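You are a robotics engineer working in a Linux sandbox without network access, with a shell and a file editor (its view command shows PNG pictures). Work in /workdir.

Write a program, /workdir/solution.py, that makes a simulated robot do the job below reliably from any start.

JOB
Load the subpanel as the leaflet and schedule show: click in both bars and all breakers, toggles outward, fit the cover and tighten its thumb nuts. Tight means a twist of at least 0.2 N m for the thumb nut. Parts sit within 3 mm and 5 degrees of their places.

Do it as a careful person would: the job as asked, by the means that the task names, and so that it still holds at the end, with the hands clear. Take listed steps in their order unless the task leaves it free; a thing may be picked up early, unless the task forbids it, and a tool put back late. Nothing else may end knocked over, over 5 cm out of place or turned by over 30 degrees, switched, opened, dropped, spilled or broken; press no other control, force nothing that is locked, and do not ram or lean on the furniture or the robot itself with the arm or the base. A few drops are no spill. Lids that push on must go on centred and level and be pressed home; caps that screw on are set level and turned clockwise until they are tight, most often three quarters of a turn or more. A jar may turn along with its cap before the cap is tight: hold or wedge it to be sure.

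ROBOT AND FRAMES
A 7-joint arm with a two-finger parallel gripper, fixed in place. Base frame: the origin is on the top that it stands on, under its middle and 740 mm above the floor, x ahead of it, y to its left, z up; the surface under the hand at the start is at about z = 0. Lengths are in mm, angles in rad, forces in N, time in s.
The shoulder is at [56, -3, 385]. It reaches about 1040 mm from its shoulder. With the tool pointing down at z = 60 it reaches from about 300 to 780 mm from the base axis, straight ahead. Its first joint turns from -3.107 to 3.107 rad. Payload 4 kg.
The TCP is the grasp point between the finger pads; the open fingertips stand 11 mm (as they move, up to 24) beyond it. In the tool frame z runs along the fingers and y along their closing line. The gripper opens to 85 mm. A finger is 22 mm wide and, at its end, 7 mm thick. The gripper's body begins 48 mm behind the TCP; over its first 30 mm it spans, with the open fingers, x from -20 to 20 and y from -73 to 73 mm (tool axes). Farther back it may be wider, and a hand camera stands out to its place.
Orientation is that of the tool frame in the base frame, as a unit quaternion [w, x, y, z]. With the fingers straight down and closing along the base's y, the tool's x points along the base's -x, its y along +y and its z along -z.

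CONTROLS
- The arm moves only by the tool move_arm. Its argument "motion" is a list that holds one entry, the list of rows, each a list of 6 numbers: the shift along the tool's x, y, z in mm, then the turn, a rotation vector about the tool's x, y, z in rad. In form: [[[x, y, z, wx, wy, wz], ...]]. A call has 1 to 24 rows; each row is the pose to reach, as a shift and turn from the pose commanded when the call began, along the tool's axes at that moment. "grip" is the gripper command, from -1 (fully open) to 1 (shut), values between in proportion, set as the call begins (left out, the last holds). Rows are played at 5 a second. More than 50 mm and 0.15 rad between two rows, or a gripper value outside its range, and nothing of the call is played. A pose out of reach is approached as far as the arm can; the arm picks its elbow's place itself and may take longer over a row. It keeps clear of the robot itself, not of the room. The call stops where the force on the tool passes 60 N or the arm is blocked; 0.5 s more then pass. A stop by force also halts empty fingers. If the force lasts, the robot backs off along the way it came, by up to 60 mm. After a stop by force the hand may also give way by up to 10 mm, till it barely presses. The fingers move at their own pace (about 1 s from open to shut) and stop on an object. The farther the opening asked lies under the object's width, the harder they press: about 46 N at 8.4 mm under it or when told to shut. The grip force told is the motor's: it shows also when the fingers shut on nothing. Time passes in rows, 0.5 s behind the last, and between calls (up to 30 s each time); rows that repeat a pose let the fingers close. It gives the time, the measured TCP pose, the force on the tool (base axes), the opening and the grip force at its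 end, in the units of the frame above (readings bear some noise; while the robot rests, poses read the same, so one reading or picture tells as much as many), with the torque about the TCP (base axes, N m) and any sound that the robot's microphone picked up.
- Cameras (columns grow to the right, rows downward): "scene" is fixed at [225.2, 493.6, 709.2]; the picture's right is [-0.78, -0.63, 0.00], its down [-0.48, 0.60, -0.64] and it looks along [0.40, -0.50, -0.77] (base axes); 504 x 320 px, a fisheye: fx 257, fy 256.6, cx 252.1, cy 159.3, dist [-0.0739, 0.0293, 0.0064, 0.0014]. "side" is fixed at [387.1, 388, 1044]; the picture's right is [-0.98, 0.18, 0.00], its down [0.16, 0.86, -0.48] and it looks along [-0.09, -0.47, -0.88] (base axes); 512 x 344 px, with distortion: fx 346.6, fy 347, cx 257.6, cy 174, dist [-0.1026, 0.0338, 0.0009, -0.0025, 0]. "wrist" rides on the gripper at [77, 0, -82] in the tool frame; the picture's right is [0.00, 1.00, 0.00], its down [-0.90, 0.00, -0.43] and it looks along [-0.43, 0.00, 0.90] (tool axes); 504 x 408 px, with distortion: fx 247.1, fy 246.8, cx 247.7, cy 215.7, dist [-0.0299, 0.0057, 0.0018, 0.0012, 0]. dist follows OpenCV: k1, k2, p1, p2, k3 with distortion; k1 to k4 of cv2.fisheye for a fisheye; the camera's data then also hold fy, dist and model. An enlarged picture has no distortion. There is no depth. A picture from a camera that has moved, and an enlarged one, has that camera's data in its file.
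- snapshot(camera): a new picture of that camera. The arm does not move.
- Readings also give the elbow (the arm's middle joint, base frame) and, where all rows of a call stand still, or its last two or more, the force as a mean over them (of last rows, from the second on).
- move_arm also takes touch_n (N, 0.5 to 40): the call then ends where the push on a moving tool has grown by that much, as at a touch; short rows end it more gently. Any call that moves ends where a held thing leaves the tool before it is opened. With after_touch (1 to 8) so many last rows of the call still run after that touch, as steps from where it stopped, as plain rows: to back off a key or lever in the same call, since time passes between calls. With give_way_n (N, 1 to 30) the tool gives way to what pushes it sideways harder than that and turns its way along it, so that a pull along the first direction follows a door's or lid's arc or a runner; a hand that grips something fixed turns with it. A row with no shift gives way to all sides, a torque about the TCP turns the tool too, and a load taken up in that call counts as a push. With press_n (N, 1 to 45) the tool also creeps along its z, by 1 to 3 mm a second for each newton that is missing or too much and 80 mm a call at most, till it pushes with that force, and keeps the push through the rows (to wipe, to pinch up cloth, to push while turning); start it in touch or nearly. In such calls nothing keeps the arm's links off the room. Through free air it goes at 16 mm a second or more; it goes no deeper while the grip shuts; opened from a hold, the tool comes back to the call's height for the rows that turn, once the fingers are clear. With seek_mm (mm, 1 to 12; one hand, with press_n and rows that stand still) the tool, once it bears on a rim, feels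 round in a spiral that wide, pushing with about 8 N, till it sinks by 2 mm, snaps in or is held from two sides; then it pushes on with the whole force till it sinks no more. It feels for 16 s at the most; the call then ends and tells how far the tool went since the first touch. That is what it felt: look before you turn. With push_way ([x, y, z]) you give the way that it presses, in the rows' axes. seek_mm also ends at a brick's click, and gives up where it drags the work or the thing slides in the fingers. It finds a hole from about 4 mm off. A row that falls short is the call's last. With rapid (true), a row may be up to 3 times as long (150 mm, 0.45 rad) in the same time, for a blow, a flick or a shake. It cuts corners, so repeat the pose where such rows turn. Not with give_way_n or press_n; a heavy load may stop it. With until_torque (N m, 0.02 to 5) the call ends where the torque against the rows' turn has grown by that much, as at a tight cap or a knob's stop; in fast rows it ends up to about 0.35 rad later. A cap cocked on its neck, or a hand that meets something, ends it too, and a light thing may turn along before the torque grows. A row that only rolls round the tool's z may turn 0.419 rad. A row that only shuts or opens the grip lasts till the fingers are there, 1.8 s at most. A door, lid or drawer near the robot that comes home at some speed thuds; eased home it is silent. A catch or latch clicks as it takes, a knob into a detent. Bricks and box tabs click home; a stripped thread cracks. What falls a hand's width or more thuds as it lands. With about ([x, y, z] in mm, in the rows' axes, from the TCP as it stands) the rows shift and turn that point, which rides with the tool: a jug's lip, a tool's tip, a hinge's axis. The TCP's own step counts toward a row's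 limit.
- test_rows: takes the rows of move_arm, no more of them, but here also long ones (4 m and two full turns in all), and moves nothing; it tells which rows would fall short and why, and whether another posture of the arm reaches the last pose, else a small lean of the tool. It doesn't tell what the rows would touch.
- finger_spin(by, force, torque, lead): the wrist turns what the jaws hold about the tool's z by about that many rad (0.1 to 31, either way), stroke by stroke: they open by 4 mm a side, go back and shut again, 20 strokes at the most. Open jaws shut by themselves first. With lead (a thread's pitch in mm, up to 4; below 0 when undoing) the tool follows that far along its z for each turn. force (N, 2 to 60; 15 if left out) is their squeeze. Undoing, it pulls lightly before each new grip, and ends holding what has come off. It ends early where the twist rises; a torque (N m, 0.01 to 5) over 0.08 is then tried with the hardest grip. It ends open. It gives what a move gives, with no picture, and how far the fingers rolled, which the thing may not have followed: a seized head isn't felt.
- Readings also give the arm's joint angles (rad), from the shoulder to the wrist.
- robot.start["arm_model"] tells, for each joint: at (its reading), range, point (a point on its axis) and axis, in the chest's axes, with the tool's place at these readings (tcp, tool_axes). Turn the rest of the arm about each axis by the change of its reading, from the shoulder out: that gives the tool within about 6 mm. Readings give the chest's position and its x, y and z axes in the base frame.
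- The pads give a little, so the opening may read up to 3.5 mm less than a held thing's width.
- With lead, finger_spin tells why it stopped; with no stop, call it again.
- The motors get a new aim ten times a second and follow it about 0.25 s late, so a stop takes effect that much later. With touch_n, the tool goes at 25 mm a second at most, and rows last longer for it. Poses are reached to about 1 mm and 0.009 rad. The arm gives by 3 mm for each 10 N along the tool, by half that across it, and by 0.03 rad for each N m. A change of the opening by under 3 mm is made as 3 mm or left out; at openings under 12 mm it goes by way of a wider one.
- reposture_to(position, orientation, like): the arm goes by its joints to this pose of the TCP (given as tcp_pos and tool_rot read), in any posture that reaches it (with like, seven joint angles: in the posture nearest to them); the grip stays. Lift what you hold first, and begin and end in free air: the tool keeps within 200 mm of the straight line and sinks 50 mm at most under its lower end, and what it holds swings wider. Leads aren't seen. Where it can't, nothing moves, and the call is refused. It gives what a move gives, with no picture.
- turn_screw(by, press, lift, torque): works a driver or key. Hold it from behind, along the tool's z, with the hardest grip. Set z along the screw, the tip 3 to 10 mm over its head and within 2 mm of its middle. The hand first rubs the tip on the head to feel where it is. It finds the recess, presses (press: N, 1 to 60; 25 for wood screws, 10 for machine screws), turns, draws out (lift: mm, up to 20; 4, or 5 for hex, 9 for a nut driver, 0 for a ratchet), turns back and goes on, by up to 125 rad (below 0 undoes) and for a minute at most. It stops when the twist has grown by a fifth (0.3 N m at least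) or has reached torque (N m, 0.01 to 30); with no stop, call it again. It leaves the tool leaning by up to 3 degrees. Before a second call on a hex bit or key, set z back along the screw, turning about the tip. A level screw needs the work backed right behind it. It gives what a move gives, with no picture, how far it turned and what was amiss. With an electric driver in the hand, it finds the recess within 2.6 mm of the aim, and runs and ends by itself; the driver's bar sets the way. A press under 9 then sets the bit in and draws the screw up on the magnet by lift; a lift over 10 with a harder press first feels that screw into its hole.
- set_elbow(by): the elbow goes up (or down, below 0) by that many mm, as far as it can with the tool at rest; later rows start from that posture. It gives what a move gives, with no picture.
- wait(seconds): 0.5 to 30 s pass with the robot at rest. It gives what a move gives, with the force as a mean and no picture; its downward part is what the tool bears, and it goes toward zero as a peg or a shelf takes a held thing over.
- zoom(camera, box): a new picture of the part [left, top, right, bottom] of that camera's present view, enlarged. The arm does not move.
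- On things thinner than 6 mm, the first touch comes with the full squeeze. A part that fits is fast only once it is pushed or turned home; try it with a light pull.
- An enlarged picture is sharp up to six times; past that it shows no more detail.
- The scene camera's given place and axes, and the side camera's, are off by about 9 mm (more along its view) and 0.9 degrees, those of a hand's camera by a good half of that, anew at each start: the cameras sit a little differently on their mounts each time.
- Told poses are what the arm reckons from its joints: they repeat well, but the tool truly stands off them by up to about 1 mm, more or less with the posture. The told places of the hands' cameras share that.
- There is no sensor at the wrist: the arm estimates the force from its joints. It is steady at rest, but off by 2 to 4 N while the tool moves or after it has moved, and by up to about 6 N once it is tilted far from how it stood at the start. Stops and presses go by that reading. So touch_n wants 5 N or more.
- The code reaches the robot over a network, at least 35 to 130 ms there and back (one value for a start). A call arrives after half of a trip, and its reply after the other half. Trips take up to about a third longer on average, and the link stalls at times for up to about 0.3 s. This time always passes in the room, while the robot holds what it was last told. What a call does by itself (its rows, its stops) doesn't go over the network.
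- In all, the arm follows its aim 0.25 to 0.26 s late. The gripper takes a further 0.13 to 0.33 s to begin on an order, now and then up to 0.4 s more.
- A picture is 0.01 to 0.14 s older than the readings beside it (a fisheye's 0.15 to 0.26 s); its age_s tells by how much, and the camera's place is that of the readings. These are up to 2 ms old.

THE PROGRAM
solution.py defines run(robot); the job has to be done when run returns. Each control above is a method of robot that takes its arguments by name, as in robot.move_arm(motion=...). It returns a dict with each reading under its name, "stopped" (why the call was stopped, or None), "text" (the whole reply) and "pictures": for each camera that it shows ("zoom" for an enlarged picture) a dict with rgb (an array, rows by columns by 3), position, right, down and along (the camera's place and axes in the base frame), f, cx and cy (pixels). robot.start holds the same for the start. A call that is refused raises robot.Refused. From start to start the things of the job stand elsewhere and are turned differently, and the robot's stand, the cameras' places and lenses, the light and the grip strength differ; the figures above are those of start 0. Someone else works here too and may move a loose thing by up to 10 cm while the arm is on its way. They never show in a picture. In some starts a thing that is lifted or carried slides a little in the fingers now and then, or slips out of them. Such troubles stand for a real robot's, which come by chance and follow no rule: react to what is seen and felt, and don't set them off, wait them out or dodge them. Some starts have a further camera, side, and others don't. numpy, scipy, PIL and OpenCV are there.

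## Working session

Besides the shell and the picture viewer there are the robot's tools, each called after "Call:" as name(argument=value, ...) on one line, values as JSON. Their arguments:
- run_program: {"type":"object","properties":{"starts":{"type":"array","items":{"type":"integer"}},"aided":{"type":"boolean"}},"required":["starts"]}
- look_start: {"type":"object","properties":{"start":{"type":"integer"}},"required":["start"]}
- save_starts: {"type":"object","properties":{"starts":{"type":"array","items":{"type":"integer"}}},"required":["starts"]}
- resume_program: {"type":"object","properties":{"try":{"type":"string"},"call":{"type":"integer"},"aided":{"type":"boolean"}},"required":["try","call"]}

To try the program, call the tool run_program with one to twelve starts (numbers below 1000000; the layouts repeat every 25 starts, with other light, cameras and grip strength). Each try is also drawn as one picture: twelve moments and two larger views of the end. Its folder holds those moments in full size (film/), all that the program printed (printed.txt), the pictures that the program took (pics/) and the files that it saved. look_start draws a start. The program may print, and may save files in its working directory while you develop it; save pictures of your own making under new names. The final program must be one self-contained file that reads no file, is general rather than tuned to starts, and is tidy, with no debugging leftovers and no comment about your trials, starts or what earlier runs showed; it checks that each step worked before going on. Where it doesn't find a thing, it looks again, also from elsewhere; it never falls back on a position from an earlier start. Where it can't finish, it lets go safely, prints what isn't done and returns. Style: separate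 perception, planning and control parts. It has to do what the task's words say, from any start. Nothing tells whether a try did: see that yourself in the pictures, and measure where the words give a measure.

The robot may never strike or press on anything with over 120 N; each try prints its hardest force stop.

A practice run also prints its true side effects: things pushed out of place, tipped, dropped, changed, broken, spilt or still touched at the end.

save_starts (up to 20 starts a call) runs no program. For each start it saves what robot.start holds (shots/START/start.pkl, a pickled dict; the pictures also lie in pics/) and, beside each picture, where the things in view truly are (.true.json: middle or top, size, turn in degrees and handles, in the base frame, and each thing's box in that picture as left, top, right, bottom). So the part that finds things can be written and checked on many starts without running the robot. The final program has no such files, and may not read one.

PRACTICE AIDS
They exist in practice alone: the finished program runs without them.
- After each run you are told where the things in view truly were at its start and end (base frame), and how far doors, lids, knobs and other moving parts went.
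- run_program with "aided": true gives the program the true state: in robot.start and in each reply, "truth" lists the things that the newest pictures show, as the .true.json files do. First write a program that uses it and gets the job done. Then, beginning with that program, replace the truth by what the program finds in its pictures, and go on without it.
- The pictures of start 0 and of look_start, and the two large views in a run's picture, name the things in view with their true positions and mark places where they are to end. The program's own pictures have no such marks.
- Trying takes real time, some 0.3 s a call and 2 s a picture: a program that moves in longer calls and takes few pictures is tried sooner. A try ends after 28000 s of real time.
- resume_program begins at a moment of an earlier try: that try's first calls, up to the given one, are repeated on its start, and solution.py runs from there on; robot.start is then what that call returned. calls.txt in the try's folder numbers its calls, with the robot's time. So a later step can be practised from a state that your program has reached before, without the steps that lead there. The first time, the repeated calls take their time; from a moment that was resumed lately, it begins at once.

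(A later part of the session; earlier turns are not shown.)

```bash
cd /workdir; cat src/c_vision.py
```

```text
# ======================================================================================
# Perception: pictures, and fitting a shape's edges to them
# ======================================================================================

class View:
    """A picture of the hand camera, with the place of the camera and of the fingers."""

    def __init__(self, picture, tool, opening, mount=SAME):
        self.rgb = picture['rgb']
        self.tone = cv2.GaussianBlur(np.sqrt(self.rgb.astype(np.float32) + 4), (0, 0), 0.7)
        self.size = np.array(self.rgb.shape[1::-1])
        self.focal = np.array([picture['f'], picture.get('fy', picture['f'])], float)
        self.centre = np.array([picture['cx'], picture['cy']], float)
        self.distortion = picture.get('dist', np.zeros(5))
        self.told = frame(picture['position'], np.array(picture['right']), picture['along'])
        self.tool, self.opening = tool, int(round(opening))
        self.fingers = (fingers(self.opening) + box(30, 38, (-90, -64))).at(tool)
        self.remount(mount)

    def remount(self, mount):
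        """Takes account of how the camera truly sits on its mount."""
        self.pose = self.told @ mount
        self.eye = self.pose[:3, 3]

    def project(self, points):
        local = (points - self.eye) @ self.pose[:3, :3]
        depth = np.maximum(local[..., 2], 1e-3)
        x, y = np.clip(local[..., 0] / depth, -2, 2), np.clip(local[..., 1] / depth, -2, 2)
        k1, k2, p1, p2, k3 = self.distortion
        r2 = x * x + y * y
        radial = 1 + r2 * (k1 + r2 * (k2 + r2 * k3))
        bent = np.stack([x * radial + 2 * p1 * x * y + p2 * (r2 + 2 * x * x),
                         y * radial + 2 * p2 * x * y + p1 * (r2 + 2 * y * y)], -1)
        return bent * self.focal + self.centre

    def grain(self, point):
        """The size of a pixel there, in mm."""
        return np.linalg.norm(point - self.eye) / self.focal[0]

    def frames(self, points, border=4):
        pixels = self.project(points)
        return ((pixels > border) & (pixels < self.size - 1 - border)).all(-1)

    def shows(self, points, blockers):
        """Tells which points lie in the picture with neither the fingers nor a blocker before them."""
        shown = self.frames(points)
        if shown.any():
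            middle = points[shown].mean(0)
            spread = np.linalg.norm(points[shown] - middle, axis=1).max()
            sight = np.linspace(middle, self.eye, int(np.linalg.norm(self.eye - middle) / 30) + 2)
            blockers = self.fingers.grown(1.5) + blockers
            near = blockers[blockers.distance(sight).min(1) < spread + 15]
            shown[shown] = ~near.hide(points[shown], self.eye)
        return shown

    def sample(self, image, pixels):
        flat = pixels.reshape(len(pixels), -1, 2).astype(np.float32)
        values = cv2.remap(image, flat, None, cv2.INTER_LINEAR, borderMode=cv2.BORDER_REPLICATE)
        return values.reshape(pixels.shape[:-1] + image.shape[2:])

    def colours(self, points):
        return self.sample(self.rgb, self.project(points)) if len(points) else np.zeros((0, 3))


@dataclass
class Edges:
    """What pictures show across a shape's edges: per edge point, the nearest steps in colour."""
    point: np.ndarray
    across: np.ndarray
    pixel: np.ndarray
    offset: np.ndarray
    strength: np.ndarray

    @staticmethod
    def joined(parts):
        return Edges(*(np.concatenate(column) for column in zip(*(vars(part).values() for part in parts))))

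    def match(self, moved, spread):
        """Offset and weight of the step that suits each point best once it has moved across."""
        spread = np.maximum(spread, 0.7 * self.pixel)[:, None]
        weight = self.strength * np.exp(-0.5 * ((self.offset - moved[..., None]) / spread) ** 2)
        best = weight.argmax(-1)
        return self.offset[np.arange(len(self.point)), best], weight.max(-1)

    def slopes(self, pivot):
        """How far each point moves across its edge for a shift, and a turn about the pivot."""
        return np.hstack([self.across, np.cross(self.point - pivot, self.across)])


def find_edges(shape, pose, view, reach, blockers):
    """Looks for colour steps within `reach` of each visible edge point; None if there are few."""
    eye = apply(inverse(pose), view.eye)
    facing = np.linalg.norm(np.cross(unit(shape.points - eye), shape.tangents), axis=1) > 0.3
    seen = facing & view.frames(apply(pose, shape.points))
    seen[seen] = ~shape.body.grown(-0.15).hide(shape.sharp[seen], eye)
    seen[seen] = view.shows(apply(pose, shape.points[seen]), blockers)
    if seen.sum() < 6:
        return None
    point, tangent = apply(pose, shape.points[seen]), shape.tangents[seen] @ pose[:3, :3].T
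    across = unit(np.cross(point - view.eye, tangent))
    at = view.project(point)
    along = unit(view.project(point + 0.5 * tangent) - at)
    normal = along[:, ::-1] * [-1, 1]
    per_mm = ((view.project(point + 0.5 * across) - at) * normal).sum(1) * 2
    normal, pixel = normal * np.sign(per_mm)[:, None], 1 / abs(per_mm)
    span = int(np.clip(reach / np.median(pixel), 2, 60)) + 2
    run = np.arange(-span, span + 0.1, 0.5)
    grid = (at[:, None, None] + run[:, None, None] * normal[:, None, None]
            + np.array([-1.5, 0, 1.5])[:, None] * along[:, None, None])
    strip = view.sample(view.tone, grid)
    profile = strip.mean(2)
    step = np.linalg.norm(profile[:, 2:] - profile[:, :-2], axis=2)
    askew = np.linalg.norm(strip[:, 2:-2, 2] - strip[:, 2:-2, 0], axis=2) / 3
    before, here, after = step[:, :-2], step[:, 1:-1], step[:, 2:]
    peak = (here > before) & (here >= after)
    offset = run[2:-2] + 0.25 * (before - after) / np.minimum(before + after - 2 * here, -1e-6)
    clear = np.maximum(here - askew, 0) * peak
    strength = clear ** 2 / (clear ** 2 + 0.3 ** 2)
    order = np.argsort(-strength * (1 - 0.3 * abs(run[2:-2]) / span), axis=1)[:, :5]
    strength = np.pad(np.take_along_axis(strength, order, 1), ((0, 0), (0, 5 - order.shape[1])))
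    offset = np.pad(np.take_along_axis(offset * peak, order, 1), ((0, 0), (0, 5 - order.shape[1])))
    return Edges(point, across, pixel, offset * pixel[:, None], strength)


def settle(edges, slopes, spread, start=None, known=0.0):
    """Least squares on the matched steps, drawn ever tighter. The unknowns are scaled so that
    1 is their usual size; `known` is how far they have strayed from their usual value already."""
    change = np.zeros(slopes.shape[1]) if start is None else start
    for width in np.geomspace(max(spread, 0.25), 0.25, 6):
        offset, weight = edges.match(slopes @ change, width)
        weight = weight / (edges.pixel ** 2 + 0.3 ** 2)
        system = slopes.T @ (slopes * weight[:, None]) + np.eye(len(change))
        change = np.linalg.solve(system, slopes.T @ (weight * offset) - known)
    return change


def scan(edges, slopes, reach):
    """The best of a grid of values of the first three unknowns, and the grid's step in mm."""
    step = max(reach / 5, 0.8 * np.median(edges.pixel))
    ticks = np.arange(-int(reach / step), int(reach / step) + 1) * step
    scale = np.percentile(abs(slopes[:, :3]), 95, axis=0) + 1e-3
    grid = np.array(list(itertools.product(*[ticks[abs(ticks) <= 3 * s] / s for s in scale])))
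    some = slice(None, None, len(slopes) // 200 + 1)
    few = Edges(*(column[some] for column in vars(edges).values()))
    votes = few.match(grid @ slopes[some, :3].T, 0.6 * step)[1].mean(1)
    return np.pad(grid[votes.argmax()], (0, slopes.shape[1] - 3)), step


def freedom(shifts, turns):
    """The ways that a thing may move, as columns (shift, turn in rad) of their usual size. The
    first two shifts and the first turn are the ones that are searched widely."""
    columns = [np.r_[v, 0, 0, 0] for v in shifts] + [np.r_[0, 0, 0, np.radians(v)] for v in turns]
    columns.insert(2, columns.pop(len(shifts)))
    return np.column_stack(columns)


FLAT = freedom([10 * X, 10 * Y], [10 * Z])
NEARLY_FLAT = freedom([10 * X, 10 * Y, 0.7 * Z], [10 * Z, 0.2 * X, 0.2 * Y])
ANY_WAY = freedom([10 * X, 10 * Y, 10 * Z], [10 * Z, 5 * X, 5 * Y])


@dataclass
class Fit:
    pose: np.ndarray
    score: float = 0.0      # the share of the visible edges that the pictures bear out
    seen: float = 0.0       # how many edge points were visible, against all that the shape has


def fit(shape, pose, views, ways, reach, blockers=Boxes()):
    """Moves the shape in the given ways until its edges lie on those of the pictures."""
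    result, total = Fit(pose), np.zeros(ways.shape[1])
    for window in [reach] + [w for w in (3.0, 1.2) if w < reach]:
        found = [find_edges(shape, result.pose, view, 1.3 * window, blockers) for view in views]
        if not any(found):
            return Fit(result.pose)
        edges = Edges.joined([part for part in found if part])
        pivot = apply(result.pose, shape.middle)
        slopes = edges.slopes(pivot) @ ways
        start, spread = scan(edges, slopes, window) if window == reach > 1.5 else (None, window / 3)
        change = settle(edges, slopes, spread, start, total)
        total += change
        motion = ways @ change
        result = Fit(shift(motion[:3]) @ about(pivot, twist(motion[3:])) @ result.pose,
                     edges.match(slopes @ change, 0.4)[1].mean(), len(slopes) / len(shape.points))
    return result


def calibrate(shape, pose, views):
    """Finds how the camera sits on its mount, and the pose of a thing that it saw from several sides."""
    usual = np.r_[[6.0] * 3, [0.012] * 3]
    mount, total = SAME, np.zeros(9)
    for view in views:
        view.remount(mount)
    loose = [fit(shape, fit(shape, pose, [view], FLAT, 22).pose, [view], ANY_WAY, 5) for view in views]
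    good = [(view, each.pose) for view, each in zip(views, loose) if each.score > 0.7 * max(f.score for f in loose)]
    for stage in range(4):
        found, slopes = [], []
        for view, own_pose in good:
            edges = find_edges(shape, own_pose if stage == 0 else pose, view, 2.0, Boxes())
            if stage == 0:
                moved = edges.point - apply(pose @ inverse(own_pose), edges.point)
                edges.offset = edges.match(np.zeros(len(moved)), 0.5)[0][:, None] + (moved * edges.across).sum(1)[:, None]
                edges.strength = edges.strength.max(1, keepdims=True)
            on_mount = -edges.slopes(view.eye) @ np.kron(np.eye(2), view.pose[:3, :3]) * usual
            found.append(edges)
            slopes.append(np.hstack([on_mount, edges.slopes(pose[:3, 3]) @ FLAT * 10]))
        change = settle(Edges.joined(found), np.vstack(slopes), 20 if stage == 0 else 1.0, known=total)
        total += change
        mount = mount @ shift(change[:3] * usual[:3]) @ twist(change[3:6] * usual[3:])
        motion = FLAT @ change[6:] * 10
        pose = shift(motion[:3]) @ about(pose[:3, 3], twist(motion[3:])) @ pose
        for view in views:
            view.remount(mount)
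    return mount, fit(shape, pose, views, FLAT, 1.2)
```

```bash
cd /workdir; cat src/d_search.py
```

```text
# ======================================================================================
# Perception: searching the table for things
# ======================================================================================

def shade(rgb):
    """Lightness, warmth (red over blue) and greenness of colours, each on a log scale."""
    return np.log(np.asarray(rgb, np.float32) + 8) @ np.float32([[1 / 3, 1, -0.5], [1 / 3, 0, 1], [1 / 3, -1, -0.5]])


def table_shade(views):
    """The shade of the wooden top, which makes up the warmer part of the ground round the robot."""
    ground = np.array([radius * heading(angle) for radius in range(200, 600, 20) for angle in range(-90, 90, 3)])
    shades = np.vstack([shade(view.colours(ground[view.shows(ground, Boxes())])) for view in views])
    return np.median(shades[shades[:, 1] > np.percentile(shades[:, 1], 45)], axis=0)


class PlanMap:
    """The edges and tints that several pictures agree on, as seen from straight above, level by level."""
    WAYS = 12
    GREY, NOT_GREY, WARM, NOT_WARM = range(WAYS, WAYS + 4)

    def __init__(self, views, table, low, high, cell, blockers=Boxes()):
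        self.views, self.table, self.blockers = views, table, blockers
        self.low, self.cell = np.array(low[:2], float), cell
        self.size = ((np.array(high[:2]) - self.low) / cell).astype(int) // 4 * 4
        self.levels = {}

    def layer(self, view, height):
        """One picture laid flat at this height: edge directions (as doubled angles), warmth and weight."""
        columns, rows = ((np.arange(n // 4) * 4 + 1.5) * self.cell + start for n, start in zip(self.size, self.low))
        points = np.stack(np.meshgrid(columns, rows, height), -1)[:, :, 0]
        steepness = unit(view.eye - points)[..., 2]
        usable = view.frames(points, 6) & (steepness > 0.55)
        if not usable.any():
            return 0.0
        usable[usable] = ~(view.fingers.grown(3) + self.blockers).hide(points[usable], view.eye)
        weight = cv2.erode((usable * steepness ** 4).astype(np.float32), np.ones((2, 2)))
        pixels, weight = (cv2.resize(a.astype(np.float32), self.size) for a in (view.project(points), weight))
        per_cell = self.cell * view.focal[0] / (view.eye[2] - height)
        flat = view.sample(cv2.GaussianBlur(view.tone, (0, 0), 0.4 * per_cell), pixels)
        dx, dy = cv2.Sobel(flat, -1, 1, 0, scale=1 / 8), cv2.Sobel(flat, -1, 0, 1, scale=1 / 8)
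        xx, yy, xy = (cv2.transform(a * b, np.ones((1, 3))) for a, b in ((dx, dx), (dy, dy), (dx, dy)))
        energy = xx + yy + 0.45 ** 2
        warmth = 2 * np.log(flat[..., 0] / flat[..., 2]) - self.table[1]
        return np.stack([(xx - yy) / energy, 2 * xy / energy, warmth, np.ones_like(xx)]) * weight

    def level(self, height):
        """Votes (up to 100) in each cell for an edge facing each of the ways, and for the tints."""
        if height not in self.levels:
            total = np.zeros((4, *self.size[::-1]), np.float32)
            for view in self.views:
                total += self.layer(view, height)
            cos, sin, warmth, sure = total / (total[3] + 0.03)
            doubled = 2 * np.pi * np.arange(self.WAYS) / self.WAYS
            edges = [np.maximum(cos * np.cos(a) + sin * np.sin(a), -0.2) for a in doubled]
            grey, warm = (np.clip(10 * sign * warmth - 1.4, -1, 1) * sure for sign in (-1, 1))
            self.levels[height] = [(100 * image).astype(np.int16) for image in edges + [grey, -grey, warm, -warm]]
        return self.levels[height]

    def match(self, shape, rest, count, yaws=(-180, 180)):
        """The most likely poses of a shape that rests like this, turned within this range."""
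        points, facing, tint = plan_marks(shape, rest)
        levels = [self.level(int(round(z / 8) * 8)) for z in points[:, 2]]
        radius = np.linalg.norm(points[:, :2], axis=1).max()
        pad = int(radius / self.cell) + 2
        padded = {id(level): [np.pad(image, pad) for image in level] for level in {id(l): l for l in levels}.values()}
        width, depth = self.size
        best, best_yaw = np.zeros((depth, width), np.int16), np.zeros((depth, width), np.float32)
        for yaw in np.arange(*yaws, np.degrees(1.5 * self.cell / radius)):
            cells = np.rint(apply(turn(Z, yaw), points)[:, :2] / self.cell).astype(int) + pad
            ways = np.rint((facing + np.radians(yaw)) / np.pi * self.WAYS).astype(int) % self.WAYS
            votes = np.zeros_like(best)
            for level, channel, (u, v) in zip(levels, np.where(tint, tint, ways), cells):
                votes += padded[id(level)][channel][v:v + depth, u:u + width]
            best_yaw[votes > best] = yaw
            np.maximum(best, votes, out=best)
        found = []
        for _ in range(count):
            v, u = np.unravel_index(best.argmax(), best.shape)
            if best[v, u] < 15 * len(points):
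                break
            pose = shift(*(self.low + self.cell * np.array([u, v])), 0) @ turn(Z, best_yaw[v, u]) @ rest
            found.append(Fit(pose, best[v, u] / 100 / len(points)))
            cv2.circle(best, (int(u), int(v)), int(max(0.3 * radius, 12) / self.cell), 0, -1)
        return found


def plan_marks(shape, rest):
    """What a resting shape shows from above: points, with the way that the edge there faces or
    else the tint to be found there. Points just round the shape are to show the table."""
    def some(rows, count):
        return np.resize(dice.permutation(rows), (count * bool(len(rows)), 5))

    dice = np.random.default_rng(0)
    points, tangents = apply(rest, shape.points), shape.tangents @ rest[:3, :3].T
    upper = (abs(tangents[:, 2]) < 0.1) & (points[:, 2] > 1)
    for side in range(0, 360, 90):
        eye = apply(inverse(rest), 5000 * Z + 100 * heading(side))
        upper &= ~shape.body.grown(-0.15).hide(shape.sharp + 0.5 * rest[2, :3], eye)
    marks = [some(np.column_stack([points, np.arctan2(tangents[:, 0], -tangents[:, 1]), 0 * upper])[upper], 96)]

    body, margin = shape.body.at(rest), 2 + 0.03 * shape.radius
    spots = dice.uniform(-1, 1, (3000, 3)) * (shape.radius + 4 * margin) * (X + Y)
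    tops = spots + body.top(spots)[:, None] * Z
    around = np.array([body.top(spots + margin * k * heading(a)) > 0 for k in (1, 3) for a in range(0, 360, 45)])
    warm = (shape.warm.at(rest).distance(tops) < 1.5).any(0)
    inner = around[:8].all(0) & (tops[:, 2] > 0)
    beside = around[8:].any(0) & ~around[:8].any(0) & (tops[:, 2] == 0)
    outside = PlanMap.NOT_GREY if (inner & ~warm).any() else PlanMap.NOT_WARM
    for chosen, tint in ((inner & ~warm, PlanMap.GREY), (inner & warm, PlanMap.WARM), (beside, outside)):
        marks.append(some(np.column_stack([tops, 0 * warm, tint + 0 * warm])[chosen], 32))
    marks = np.vstack(marks)
    return marks[:, :3], marks[:, 3], marks[:, 4].astype(int)


def shown_share(view, shape, pose, blockers):
    return view.shows(apply(pose, shape.points[::len(shape.points) // 30 + 1]) + 0.5 * Z, blockers).mean()


def best_views(views, shape, pose, blockers, count=3):
    """The pictures that show most of a thing, and most sharply."""
    worth = np.array([shown_share(view, shape, pose, blockers) ** 2 / view.grain(pose[:3, 3]) for view in views])
    return [views[i] for i in np.argsort(-worth)[:count] if worth[i] > 0.15 * worth.max()]


def face_shades(boxes, share, solids, views, steepest=-0.5):
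    """The shades that pictures show on the faces of some boxes; `steepest` leaves out upright faces."""
    points, normals = boxes.faces(share)
    shades = [np.zeros((0, 3))]
    for view in views:
        facing = points[((unit(view.eye - points) * normals).sum(1) > 0.35) & (normals[:, 2] > steepest)]
        shades.append(shade(view.colours(facing[view.shows(facing, solids)])))
    return np.vstack(shades)


def breaker_misfits(model, pose, views, blockers, table):
    """How badly the colours of body and toggle suit each kind of breaker of this width."""
    boxes = model.shape.body.at(pose)
    body = face_shades(boxes[1:3], 0.6, boxes + blockers, views, steepest=0.5)
    toggle = face_shades(boxes[3:], 0.45, boxes + blockers, views)
    misfits = {}
    for kind in (kind for kind in KINDS if kind.model is model):
        misfits[kind] = abs(np.median(body[:, 0]) - table[0] - kind.lightness) if len(body) else 0.5
        if len(body) and len(toggle):
            seen, due = np.array([np.median(toggle, 0) - np.median(body, 0), kind.toggle]) * [0.4, 1, 2]
            misfits[kind] += np.linalg.norm(seen - due * np.clip(seen @ due / (due @ due), 0.6, 1.6))
        else:
            misfits[kind] += 0.25
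    return misfits


def screw_evidence(shape, pose, views, blockers):
    """Above 0 where the pictures show screws on the bar's top or a plain bottom, below 0 for the opposite."""
    along = np.arange(5 - shape.high[1], shape.high[1] - 5, 0.5).reshape(-1, 20)
    evidence = 0.0
    for view, (height, sign) in itertools.product(views, ((17.6, 1), (-0.2, -1))):
        points = apply(pose, along[..., None] * Y + height * Z)
        slant = sign * unit(view.eye - points[:, 10]) @ pose[:3, 2]
        usable = (slant > 0.3) & (view.grain(points[0, 0]) < 2.2 * slant)
        usable &= view.shows(points[:, 0], blockers) & view.shows(points[:, -1], blockers)
        if usable.sum() >= 3:
            profile = shade(view.colours(points[usable])).mean(0)
            ripple = np.linalg.norm(np.fft.rfft(profile, axis=0)[1:4]) / 10
            evidence += sign * np.clip(np.log(ripple / 0.025), -1, 1)
    return evidence


@dataclass(eq=False)
class Part:
    model: Model
    pose: np.ndarray
    score: float = 0.0
    misfits: dict = field(default_factory=dict)

    @property
    def kind(self):
        return min(self.misfits, key=self.misfits.get)

    @property
    def middle(self):
        return apply(self.pose, self.model.shape.middle)

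    @property
    def body(self):
        return self.model.shape.body.at(self.pose)

    @property
    def hull(self):
        """The body, with the cover counted as one block."""
        return box(145, 125, (0, 18)).at(self.pose) if self.model is PLATE else self.body


def leading(guesses):
    """The guesses that are promising and not far behind a rival at the same spot."""
    middles, scores = np.array([guess.middle[:2] for guess in guesses]), np.array([guess.score for guess in guesses])
    return [guess for guess, middle in zip(guesses, middles)
            if guess.score > max(0.3, scores[np.linalg.norm(middles - middle, axis=1) < 25].max() - 0.12)]


def judge(model, guess, views, blockers, table, ways=FLAT, reach=5.0):
    """Fits a part near the guess and scores it by its edges and its colours."""
    shape = model.shape
    views = best_views(views, shape, guess, blockers)
    found = fit(shape, guess, views, ways, reach, blockers)
    part = Part(model, found.pose, misfits={kind: 0.0 for kind in KINDS if kind.model is model})
    warmth = face_shades(part.body[:3] if model in BREAKERS else part.body, 0.7, part.body + blockers, views)[:, 1]
    if found.score > 0.2 and len(warmth):
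        tinted = (warmth - table[1]) * (1 if len(shape.warm) else -1) > 0.08
        part.score = found.score * min(1, found.seen / 0.2) * min(1, tinted.mean() / 0.7)
    if part.score and model in BREAKERS:
        part.misfits = breaker_misfits(model, part.pose, views, blockers, table)
        part.score -= 0.25 * min(part.misfits[part.kind], 0.8)
    if part.score and model in BARS:
        part.score += 0.1 * np.clip(screw_evidence(shape, part.pose, views, blockers), -2, 1)
    return part


class Scene:
    """What is known of the worktop: the panel, the boards behind it, and the parts."""
    FAMILIES = ((PLATE,), BREAKERS, (LONG,), (SHORT,), (KNOB,))

    def __init__(self, table):
        self.table = table
        self.panel, self.boards = None, {}
        self.loose, self.fitted = [], []

    def fixtures(self):
        return solid(STAND, FENCE.at(self.panel), *(shape.body.at(pose) for shape, pose in self.boards.items()))

    def solids(self, without=None, with_panel=True):
        parts = [part.body for part in self.loose + self.fitted if part is not without]
        return solid(self.fixtures(), *parts, *([PANEL.body.at(self.panel)] if with_panel else []))

    def panel_guesses(self, views):
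        return [found.pose for found in PlanMap(views, self.table, *REACH, 5.0).match(PANEL, SAME, 3)]

    def find_boards(self, views):
        """Looks for the leaflet and the schedule, which face the panel's front more or less."""
        yaw = bearing(self.panel[:3, 0])
        self.boards = {}
        for shape in (LEAFLET, SCHEDULE_BOARD):
            blockers = self.fixtures() + PANEL_HULL.at(self.panel)
            guesses = PlanMap(views, self.table, *REACH, 5.0, blockers).match(shape, SAME, 10, (yaw - 25, yaw + 25))
            fits = [(guess.score, fit(shape, guess.pose, best_views(views, shape, guess.pose, blockers), FLAT, 30, blockers))
                    for guess in guesses if shape.body.gaps(guess.pose, blockers)[0] > -15]
            score, pose = max(((vote + found.score, found.pose) for vote, found in fits), key=lambda pair: pair[0],
                              default=(0, None))
            if score > 0.8:
                self.boards[shape] = pose

    def track(self, views):
        """Refits the loose parts in view; drops and returns those that are no longer there."""
        gone = []
        for part in self.loose:
            blockers = self.solids(without=part)
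            if max(shown_share(view, part.model.shape, part.pose, blockers) for view in views) > 0.75:
                now = judge(part.model, part.pose, views, blockers, self.table)
                if now.score > LIKELY:
                    part.pose, part.score, part.misfits = now.pose, now.score, now.misfits
                elif now.score < UNLIKELY:
                    gone.append(part)
        self.loose = [part for part in self.loose if part not in gone]
        return gone

    def search(self, views, low, high, models, thorough=False):
        """Adds the parts of these models that the pictures show in a region, or corrects them.
        A thorough search also tries the ways to lie that only a fall brings about."""
        fixed, plan = self.fixtures() + PANEL_HULL.at(self.panel), None
        for family in (family for family in self.FAMILIES if set(family) & set(models)):
            if PLATE in family:
                self.search_map(PlanMap(views, self.table, low, high, 5.0, fixed), family, thorough)
                continue
            covers = [part.hull for part in self.loose if part.model is PLATE and not thorough]
            plan = plan or PlanMap(views, self.table, low, high, 3.0, solid(fixed, *covers))
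            self.search_map(plan, family, thorough)

    def search_map(self, plan, family, thorough):
        guesses = [Part(model, found.pose, found.score) for model in family
                   for rest in model.rests[:None if thorough else 3]
                   for found in plan.match(model.shape, rest, 20 if family is BREAKERS else 6)]
        rivals = []
        for guess in leading([guess for guess in guesses if guess.body.gaps(SAME, plan.blockers)[0] > -7]):
            beside = [part.body for part in self.loose if part.body.gaps(SAME, guess.body)[0] > -4]
            rivals.append(judge(guess.model, guess.pose, plan.views, solid(plan.blockers, *beside), self.table))
        for part in sorted(rivals, key=lambda rival: -rival.score):
            if part.score > LIKELY and part.body.gaps(SAME, plan.blockers)[0] > -3:
                self.admit(part)

    def admit(self, part):
        """Takes a sighting in, unless it overlaps a part that is better founded."""
        def merit(sighting):
            return sighting.score * (0.6 if sighting.model in BARS else 1)

        clashes = [other for other in self.loose if part.body.gaps(SAME, other.body)[0] < -4
                   or part.model is other.model is PLATE]
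        if all(merit(part) > merit(other) for other in clashes):
            self.loose = [other for other in self.loose if other not in clashes] + [part]


LIKELY, UNLIKELY = 0.33, 0.2
REACH = (-450, -950), (950, 950)
```

```bash
cd /workdir; cat src/e_plan.py
```

```text
# ======================================================================================
# Planning: the arm's reach and its routes
# ======================================================================================

SHOULDER = np.array([60.0, 0.0, 384.8])
UPPER_ARM, FOREARM, WRIST = 420.8, 314.3, 309.5
NEAREST, FARTHEST = 252.0, 715.0        # the wrist's centre from the shoulder
DOWN = turn(Y, 180) @ turn(Z, 180)      # fingers down, camera ahead
TABLE = box(2000, 2000, (-50, -1))


class Setback(Exception):
    """A step can't be done, or didn't work, as things stand."""


class Posture:
    """How the arm stands, with its elbow up, for each of many poses of the tool."""

    def __init__(self, tools):
        tools = np.reshape(tools, (-1, 4, 4))
        self.wrist = tools[:, :3, 3] - WRIST * tools[:, :3, 2]
        arm = self.wrist - SHOULDER
        self.span = np.linalg.norm(arm, axis=1)
        bend = np.arccos(np.clip((self.span ** 2 - UPPER_ARM ** 2 - FOREARM ** 2) / (2 * UPPER_ARM * FOREARM), -1, 1))
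        lean = np.arccos(arm[:, 2] / self.span) - np.arctan2(FOREARM * np.sin(bend), UPPER_ARM + FOREARM * np.cos(bend))
        self.swing = np.arctan2(arm[:, 1], arm[:, 0])
        forearm = Rotation.from_euler('ZY', np.column_stack([self.swing, lean + bend])).as_matrix()
        self.elbow = self.wrist - FOREARM * forearm[:, :, 2]
        m = forearm.transpose(0, 2, 1) @ tools[:, :3, :3] * [-1, -1, 1]
        self.flex = np.arccos(np.clip(m[:, 2, 2], -1, 1)) * np.where(m[:, 0, 2] < 0, -1, 1)
        self.roll = -np.arctan2(m[:, 1, 0] - m[:, 0, 1], m[:, 0, 0] + m[:, 1, 1])
        self.wring = -np.arctan(m[:, 1, 2] / (m[:, 0, 2] + 1e-9)) * np.minimum(1, abs(self.flex) / 0.4)
        self.joints = np.column_stack([self.swing, lean, 0 * lean, bend, self.wring, self.flex, self.roll - self.wring])

    @property
    def reachable(self):
        return ((self.span > NEAREST - 1) & (self.span < FARTHEST + 1) & (abs(self.swing) < 2.6) & (abs(self.flex) < 1.9)
                & (abs(self.roll) < 2.8) & (abs(self.roll - self.wring) < 2.8))

    @property
    def strain(self):
        """Grows toward the joints' ends; infinite beyond them."""
        ends = (np.maximum(abs(self.joints[:, 6]) - 1.5, 0) ** 2 / 3 + np.maximum(abs(self.wring) - 0.6, 0) ** 2
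                + np.maximum(NEAREST + 15 - self.span, 0) / 50 + np.maximum(self.span - FARTHEST + 40, 0) / 80)
        return np.where(self.reachable, ends, np.inf)

    def forearm_gap(self, obstacles):
        points = np.linspace(self.wrist, self.elbow, 5).reshape(-1, 3)
        tall = obstacles[obstacles.middle[:, 2] + np.linalg.norm(obstacles.half, axis=1) > 150]
        return tall.distance(points).min(0, initial=1e3).reshape(5, -1).min(0) - 50


def within_reach(tools):
    """The tool's poses, each moved outward or inward just as far as the arm needs."""
    arm = tools[:, :3, 3] - WRIST * tools[:, :3, 2] - SHOULDER
    out = np.linalg.norm(arm[:, :2], axis=1)
    least, most = (np.sqrt(np.maximum(span ** 2 - arm[:, 2] ** 2, 0)) for span in (NEAREST, FARTHEST))
    tools = tools.copy()
    tools[:, :2, 3] += unit(arm[:, :2]) * (np.clip(out, np.maximum(least, 150), most) - out)[:, None]
    return tools


def coordinates(tool):
    """A pose as swing, distance and height of the wrist, tilt against the upright, and roll."""
    wrist = tool[:3, 3] - WRIST * tool[:3, 2] - SHOULDER
    swing = np.arctan2(wrist[1], wrist[0])
    local = twist(-swing * Z) @ tool
    tilt = unit(np.cross(-Z, local[:3, 2])) * np.arccos(np.clip(-local[2, 2], -1, 1))
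    roll = np.radians(bearing((twist(-tilt) @ local)[:3, 0]))
    return np.r_[swing, apply(twist(-swing * Z), tool[:3, 3] - SHOULDER), tilt[:2], roll]


def sweep(start, end, count):
    """Poses from one set of coordinates to another, both included."""
    steps = np.linspace(start, end, count)
    swing = Rotation.from_rotvec(np.outer(steps[:, 0], Z))
    tilt = Rotation.from_rotvec(np.pad(steps[:, 4:6], ((0, 0), (0, 1))))
    tools = np.tile(SAME, (count, 1, 1))
    tools[:, :3, :3] = (swing * tilt * Rotation.from_rotvec(np.outer(steps[:, 6], Z))).as_matrix() @ DOWN[:3, :3]
    tools[:, :3, 3] = swing.apply(steps[:, 1:4]) + SHOULDER
    return tools


def travel(start, end):
    """About how far the hand goes between coordinates, with turns counted as ways too."""
    change = (end - start) * [450, 1, 1, 1, 330, 330, 200]
    return np.linalg.norm(change, axis=-1)


def plan_route(start, goal, body, obstacles):
    """Poses that take the hand, whose solid is `body`, clear of everything; and its gap at each."""
    obstacles = obstacles + TABLE
    ends = np.array([start, goal])
    end_gaps = np.minimum(body.gaps(ends, obstacles), 20) - 1.5

    def leg(a, b):
        wanted = sweep(a, b, int(travel(a, b) / 9) + 2)
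        tools = within_reach(wanted)
        offsets = np.linalg.norm(tools[:, None, :3, 3] - ends[:, :3, 3], axis=2)
        tools[offsets.min(1) < 1] = wanted[offsets.min(1) < 1]
        posture, gaps = Posture(tools), body.gaps(tools, obstacles, 40)
        needed = np.minimum((end_gaps + 0.2 * np.maximum(offsets - 10, 0)).min(1), 20)
        fine = ((posture.reachable | (offsets[:, 0] < 25)).all() and (abs(np.diff(posture.wring)) < 1.2).all()
                and (gaps >= needed).all() and (posture.forearm_gap(obstacles) > 10).all())
        return (tools, gaps) if fine else None

    nodes = [coordinates(start), coordinates(goal)]
    for tool in (start, goal):
        offsets = [height * Z for height in (30, 70, 120, 190, 280)] + [-80 * tool[:3, 2], -160 * tool[:3, 2]]
        offsets += [110 * heading(angle) + height * Z for angle in range(0, 360, 60) for height in (8, 90)]
        stops = [coordinates(via) for via in within_reach(np.array([shift(offset) @ tool for offset in offsets]))]
        nodes += stops + [stop * [1, 1, 1, 1, 0, 0, 1] for stop in stops[1:5]] + [stops[4] * [1, 1, 1, 1, 0, 0, 0]]
    nodes = np.array(nodes)
    lengths = travel(nodes[:, None], nodes[None]) + 25
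    stuck = [k for k in range(2, len(nodes)) if leg(nodes[k], nodes[k]) is None]
    lengths[stuck], lengths[:, stuck] = np.inf, np.inf
    legs = {}
    for _ in range(400):
        costs, before = dijkstra(lengths, indices=1, return_predecessors=True)
        if np.isinf(costs[0]):
            break
        node, route = 0, []
        while node != 1:
            pair = node, before[node]
            if pair not in legs:
                legs[pair] = leg(nodes[node], nodes[before[node]])
            if legs[pair] is None:
                lengths[pair] = lengths[pair[::-1]] = np.inf
                break
            route.append(legs[pair])
            node = before[node]
        else:
            return route
    raise Setback('no clear route')


def camera_poses(target, toward_eye, distance):
    """Poses of the tool that show the target from that side, in the picture's part beyond the fingers."""
    ahead = frame(target + distance * toward_eye, X, -toward_eye)
    return np.array([ahead @ turn(Z, roll) @ turn(X, -8) @ inverse(CAMERA_ON_TOOL) for roll in range(0, 360, 20)])


def plan_lookout(targets, sides, distance, start, opening, obstacles, blockers):
    """The tool's best pose for a picture of these points; `sides` are (way to the eye, drawback)."""
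    middle, best, here = targets.mean(0), (np.inf, None), coordinates(start)
    for toward_eye, drawback in sides:
        tools = camera_poses(middle, toward_eye, distance)
        posture = Posture(tools)
        cost = (drawback + posture.strain + 4 * blockers.hide(targets, middle + distance * toward_eye).mean()
                + travel(here, np.array([coordinates(tool) for tool in tools])) / 800)
        if cost.min() < best[0]:
            gaps = np.minimum(hand(opening).gaps(tools, obstacles + TABLE), posture.forearm_gap(obstacles))
            cost[gaps < 25] = np.inf
            best = min(best, (cost.min(), tools[cost.argmin()]), key=lambda pair: pair[0])
    if best[1] is None:
        raise Setback('no place to look from')
    return best[1]


def slanted(degrees, toward):
    return np.cos(np.radians(degrees)) * Z + np.sin(np.radians(degrees)) * unit(toward)


FROM_ABOVE = [(Z, 0.0)] + [(slanted(slant, heading(angle)), slant / 40) for slant in (18, 36) for angle in range(0, 360, 45)]


# ======================================================================================
# Planning: grips, and setting a part down on the way to turn it over
# ======================================================================================

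APPROACH = 35.0     # the hand comes to a grip, and leaves it, along the fingers over this distance


def grip_costs(poses, grips, obstacles, in_panel=False):
    """How awkward each grip is on the part at each pose; infinite where it can't be taken."""
    poses = np.reshape(poses, (-1, 4, 4))
    tools = poses[:, None] @ np.array([grip.pose for grip in grips])
    backed = tools @ shift(-APPROACH * Z)
    costs = (Posture(tools).strain + np.where(Posture(backed).span > NEAREST - 4, 0, np.inf)).reshape(len(poses), -1)
    costs += np.array([grip.drawback for grip in grips]) + 1.2 * (1 + tools[..., 2, 2])
    costs[tools[..., 2, 2] > 0.05] = np.inf
    obstacles = obstacles + TABLE
    for width in {grip.width for grip in grips}:
        mine = np.array([grip.width == width for grip in grips])
        opening = grips[mine.argmax()].opening(in_panel)
        for body, where in ((fingers(int(width)), tools), (hand(opening), tools), (hand(opening), backed)):
            chosen = np.isfinite(costs) & mine
            if chosen.any():
                gaps = body.gaps(where[chosen], obstacles, 12)
                costs[chosen] += np.where(gaps > (1 if in_panel else 2), (12 - gaps) / 30, np.inf)
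    chosen = np.isfinite(costs)
    if chosen.any():
        costs[chosen] += np.where(Posture(tools[chosen]).forearm_gap(obstacles) > 15, 0, np.inf)
    return costs


def free_spots(scene, part, count=5):
    """Roomy spots on the table, within easy reach and not far out of the part's way."""
    grid = np.array([(x, y, 0) for x in range(-520, 521, 20) for y in range(-280, 341, 20)])
    spots = apply(scene.panel, grid)
    room = scene.solids(without=part).distance(spots + 10 * Z).min(0)
    out = np.linalg.norm(spots[:, :2] - SHOULDER[:2], axis=1)
    detour = sum(np.linalg.norm(spots - point, axis=1) for point in (part.middle, scene.panel[:3, 3]))
    cost = detour / 400 + np.maximum(abs(out - 450) - 60, 0) / 50 + np.maximum(130 - room, 0) / 30
    cost[(room < 62) | (abs(np.arctan2(spots[:, 1], spots[:, 0] - SHOULDER[0])) > 2.1)] = np.inf
    chosen = []
    while len(chosen) < count and np.isfinite(cost.min()):
        chosen.append((spots[cost.argmin()], cost.min()))
        cost[np.linalg.norm(spots - chosen[-1][0], axis=1) < 90] = np.inf
    return chosen


class Transfer:
    """The cheapest chain of grips and stops on the table that takes a part to its place."""
    STOP = 2.0

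    def __init__(self, scene, part, place):
        self.model, self.obstacles = part.model, scene.solids(without=part)
        self.goals = [scene.panel @ place.pose @ turn(Z, yaw) for yaw in part.model.yaws]
        stops = [(shift(spot) @ turn(Z, yaw) @ rest, cost / 3) for spot, cost in free_spots(scene, part)
                 for rest in part.model.rests[:4 if part.model in BARS else 3] for yaw in range(0, 360, 30)]
        stops = [(pose, cost) for pose, cost in stops if part.model.shape.body.gaps(pose, self.obstacles)[0] > 10]
        self.poses = np.array(self.goals + [pose for pose, _ in stops])
        self.costs = self.costs_at_targets(self.model.grips)
        toll = np.array([0.0] * len(self.goals) + [self.STOP + cost for _, cost in stops])
        self.remaining = np.where(toll > 0, np.inf, 0)
        for _ in range(4):
            self.once_held = (self.costs + self.remaining[:, None]).min(0)
            self.remaining = np.where(toll > 0, toll + (self.costs + self.once_held).min(1), 0)

    def costs_at_targets(self, grips):
        unfit = [0 if self.model not in BREAKERS or grip.width == 42 else np.inf for grip in grips]
        return np.vstack([grip_costs(self.goals, grips, self.obstacles, in_panel=True) + unfit,
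                          grip_costs(self.poses[len(self.goals):], grips, self.obstacles)])

    def grips(self, pose):
        """The grips that can be taken on the part at this pose with what they cost in all, best first."""
        costs = grip_costs(pose, self.model.grips, self.obstacles)[0] + self.once_held
        return [(self.model.grips[k], costs[k]) for k in np.argsort(costs) if np.isfinite(costs[k])]

    def targets(self, grip, held):
        """Where to take the part, which is now held like this, best first, and whether that is its place."""
        distance, angle = difference(grip.pose, held.pose)
        costs = self.costs_at_targets([grip if distance < 3 and angle < 4 else held])[:, 0] + self.remaining
        return [(self.poses[k], k < len(self.goals)) for k in np.argsort(costs) if np.isfinite(costs[k])]
```

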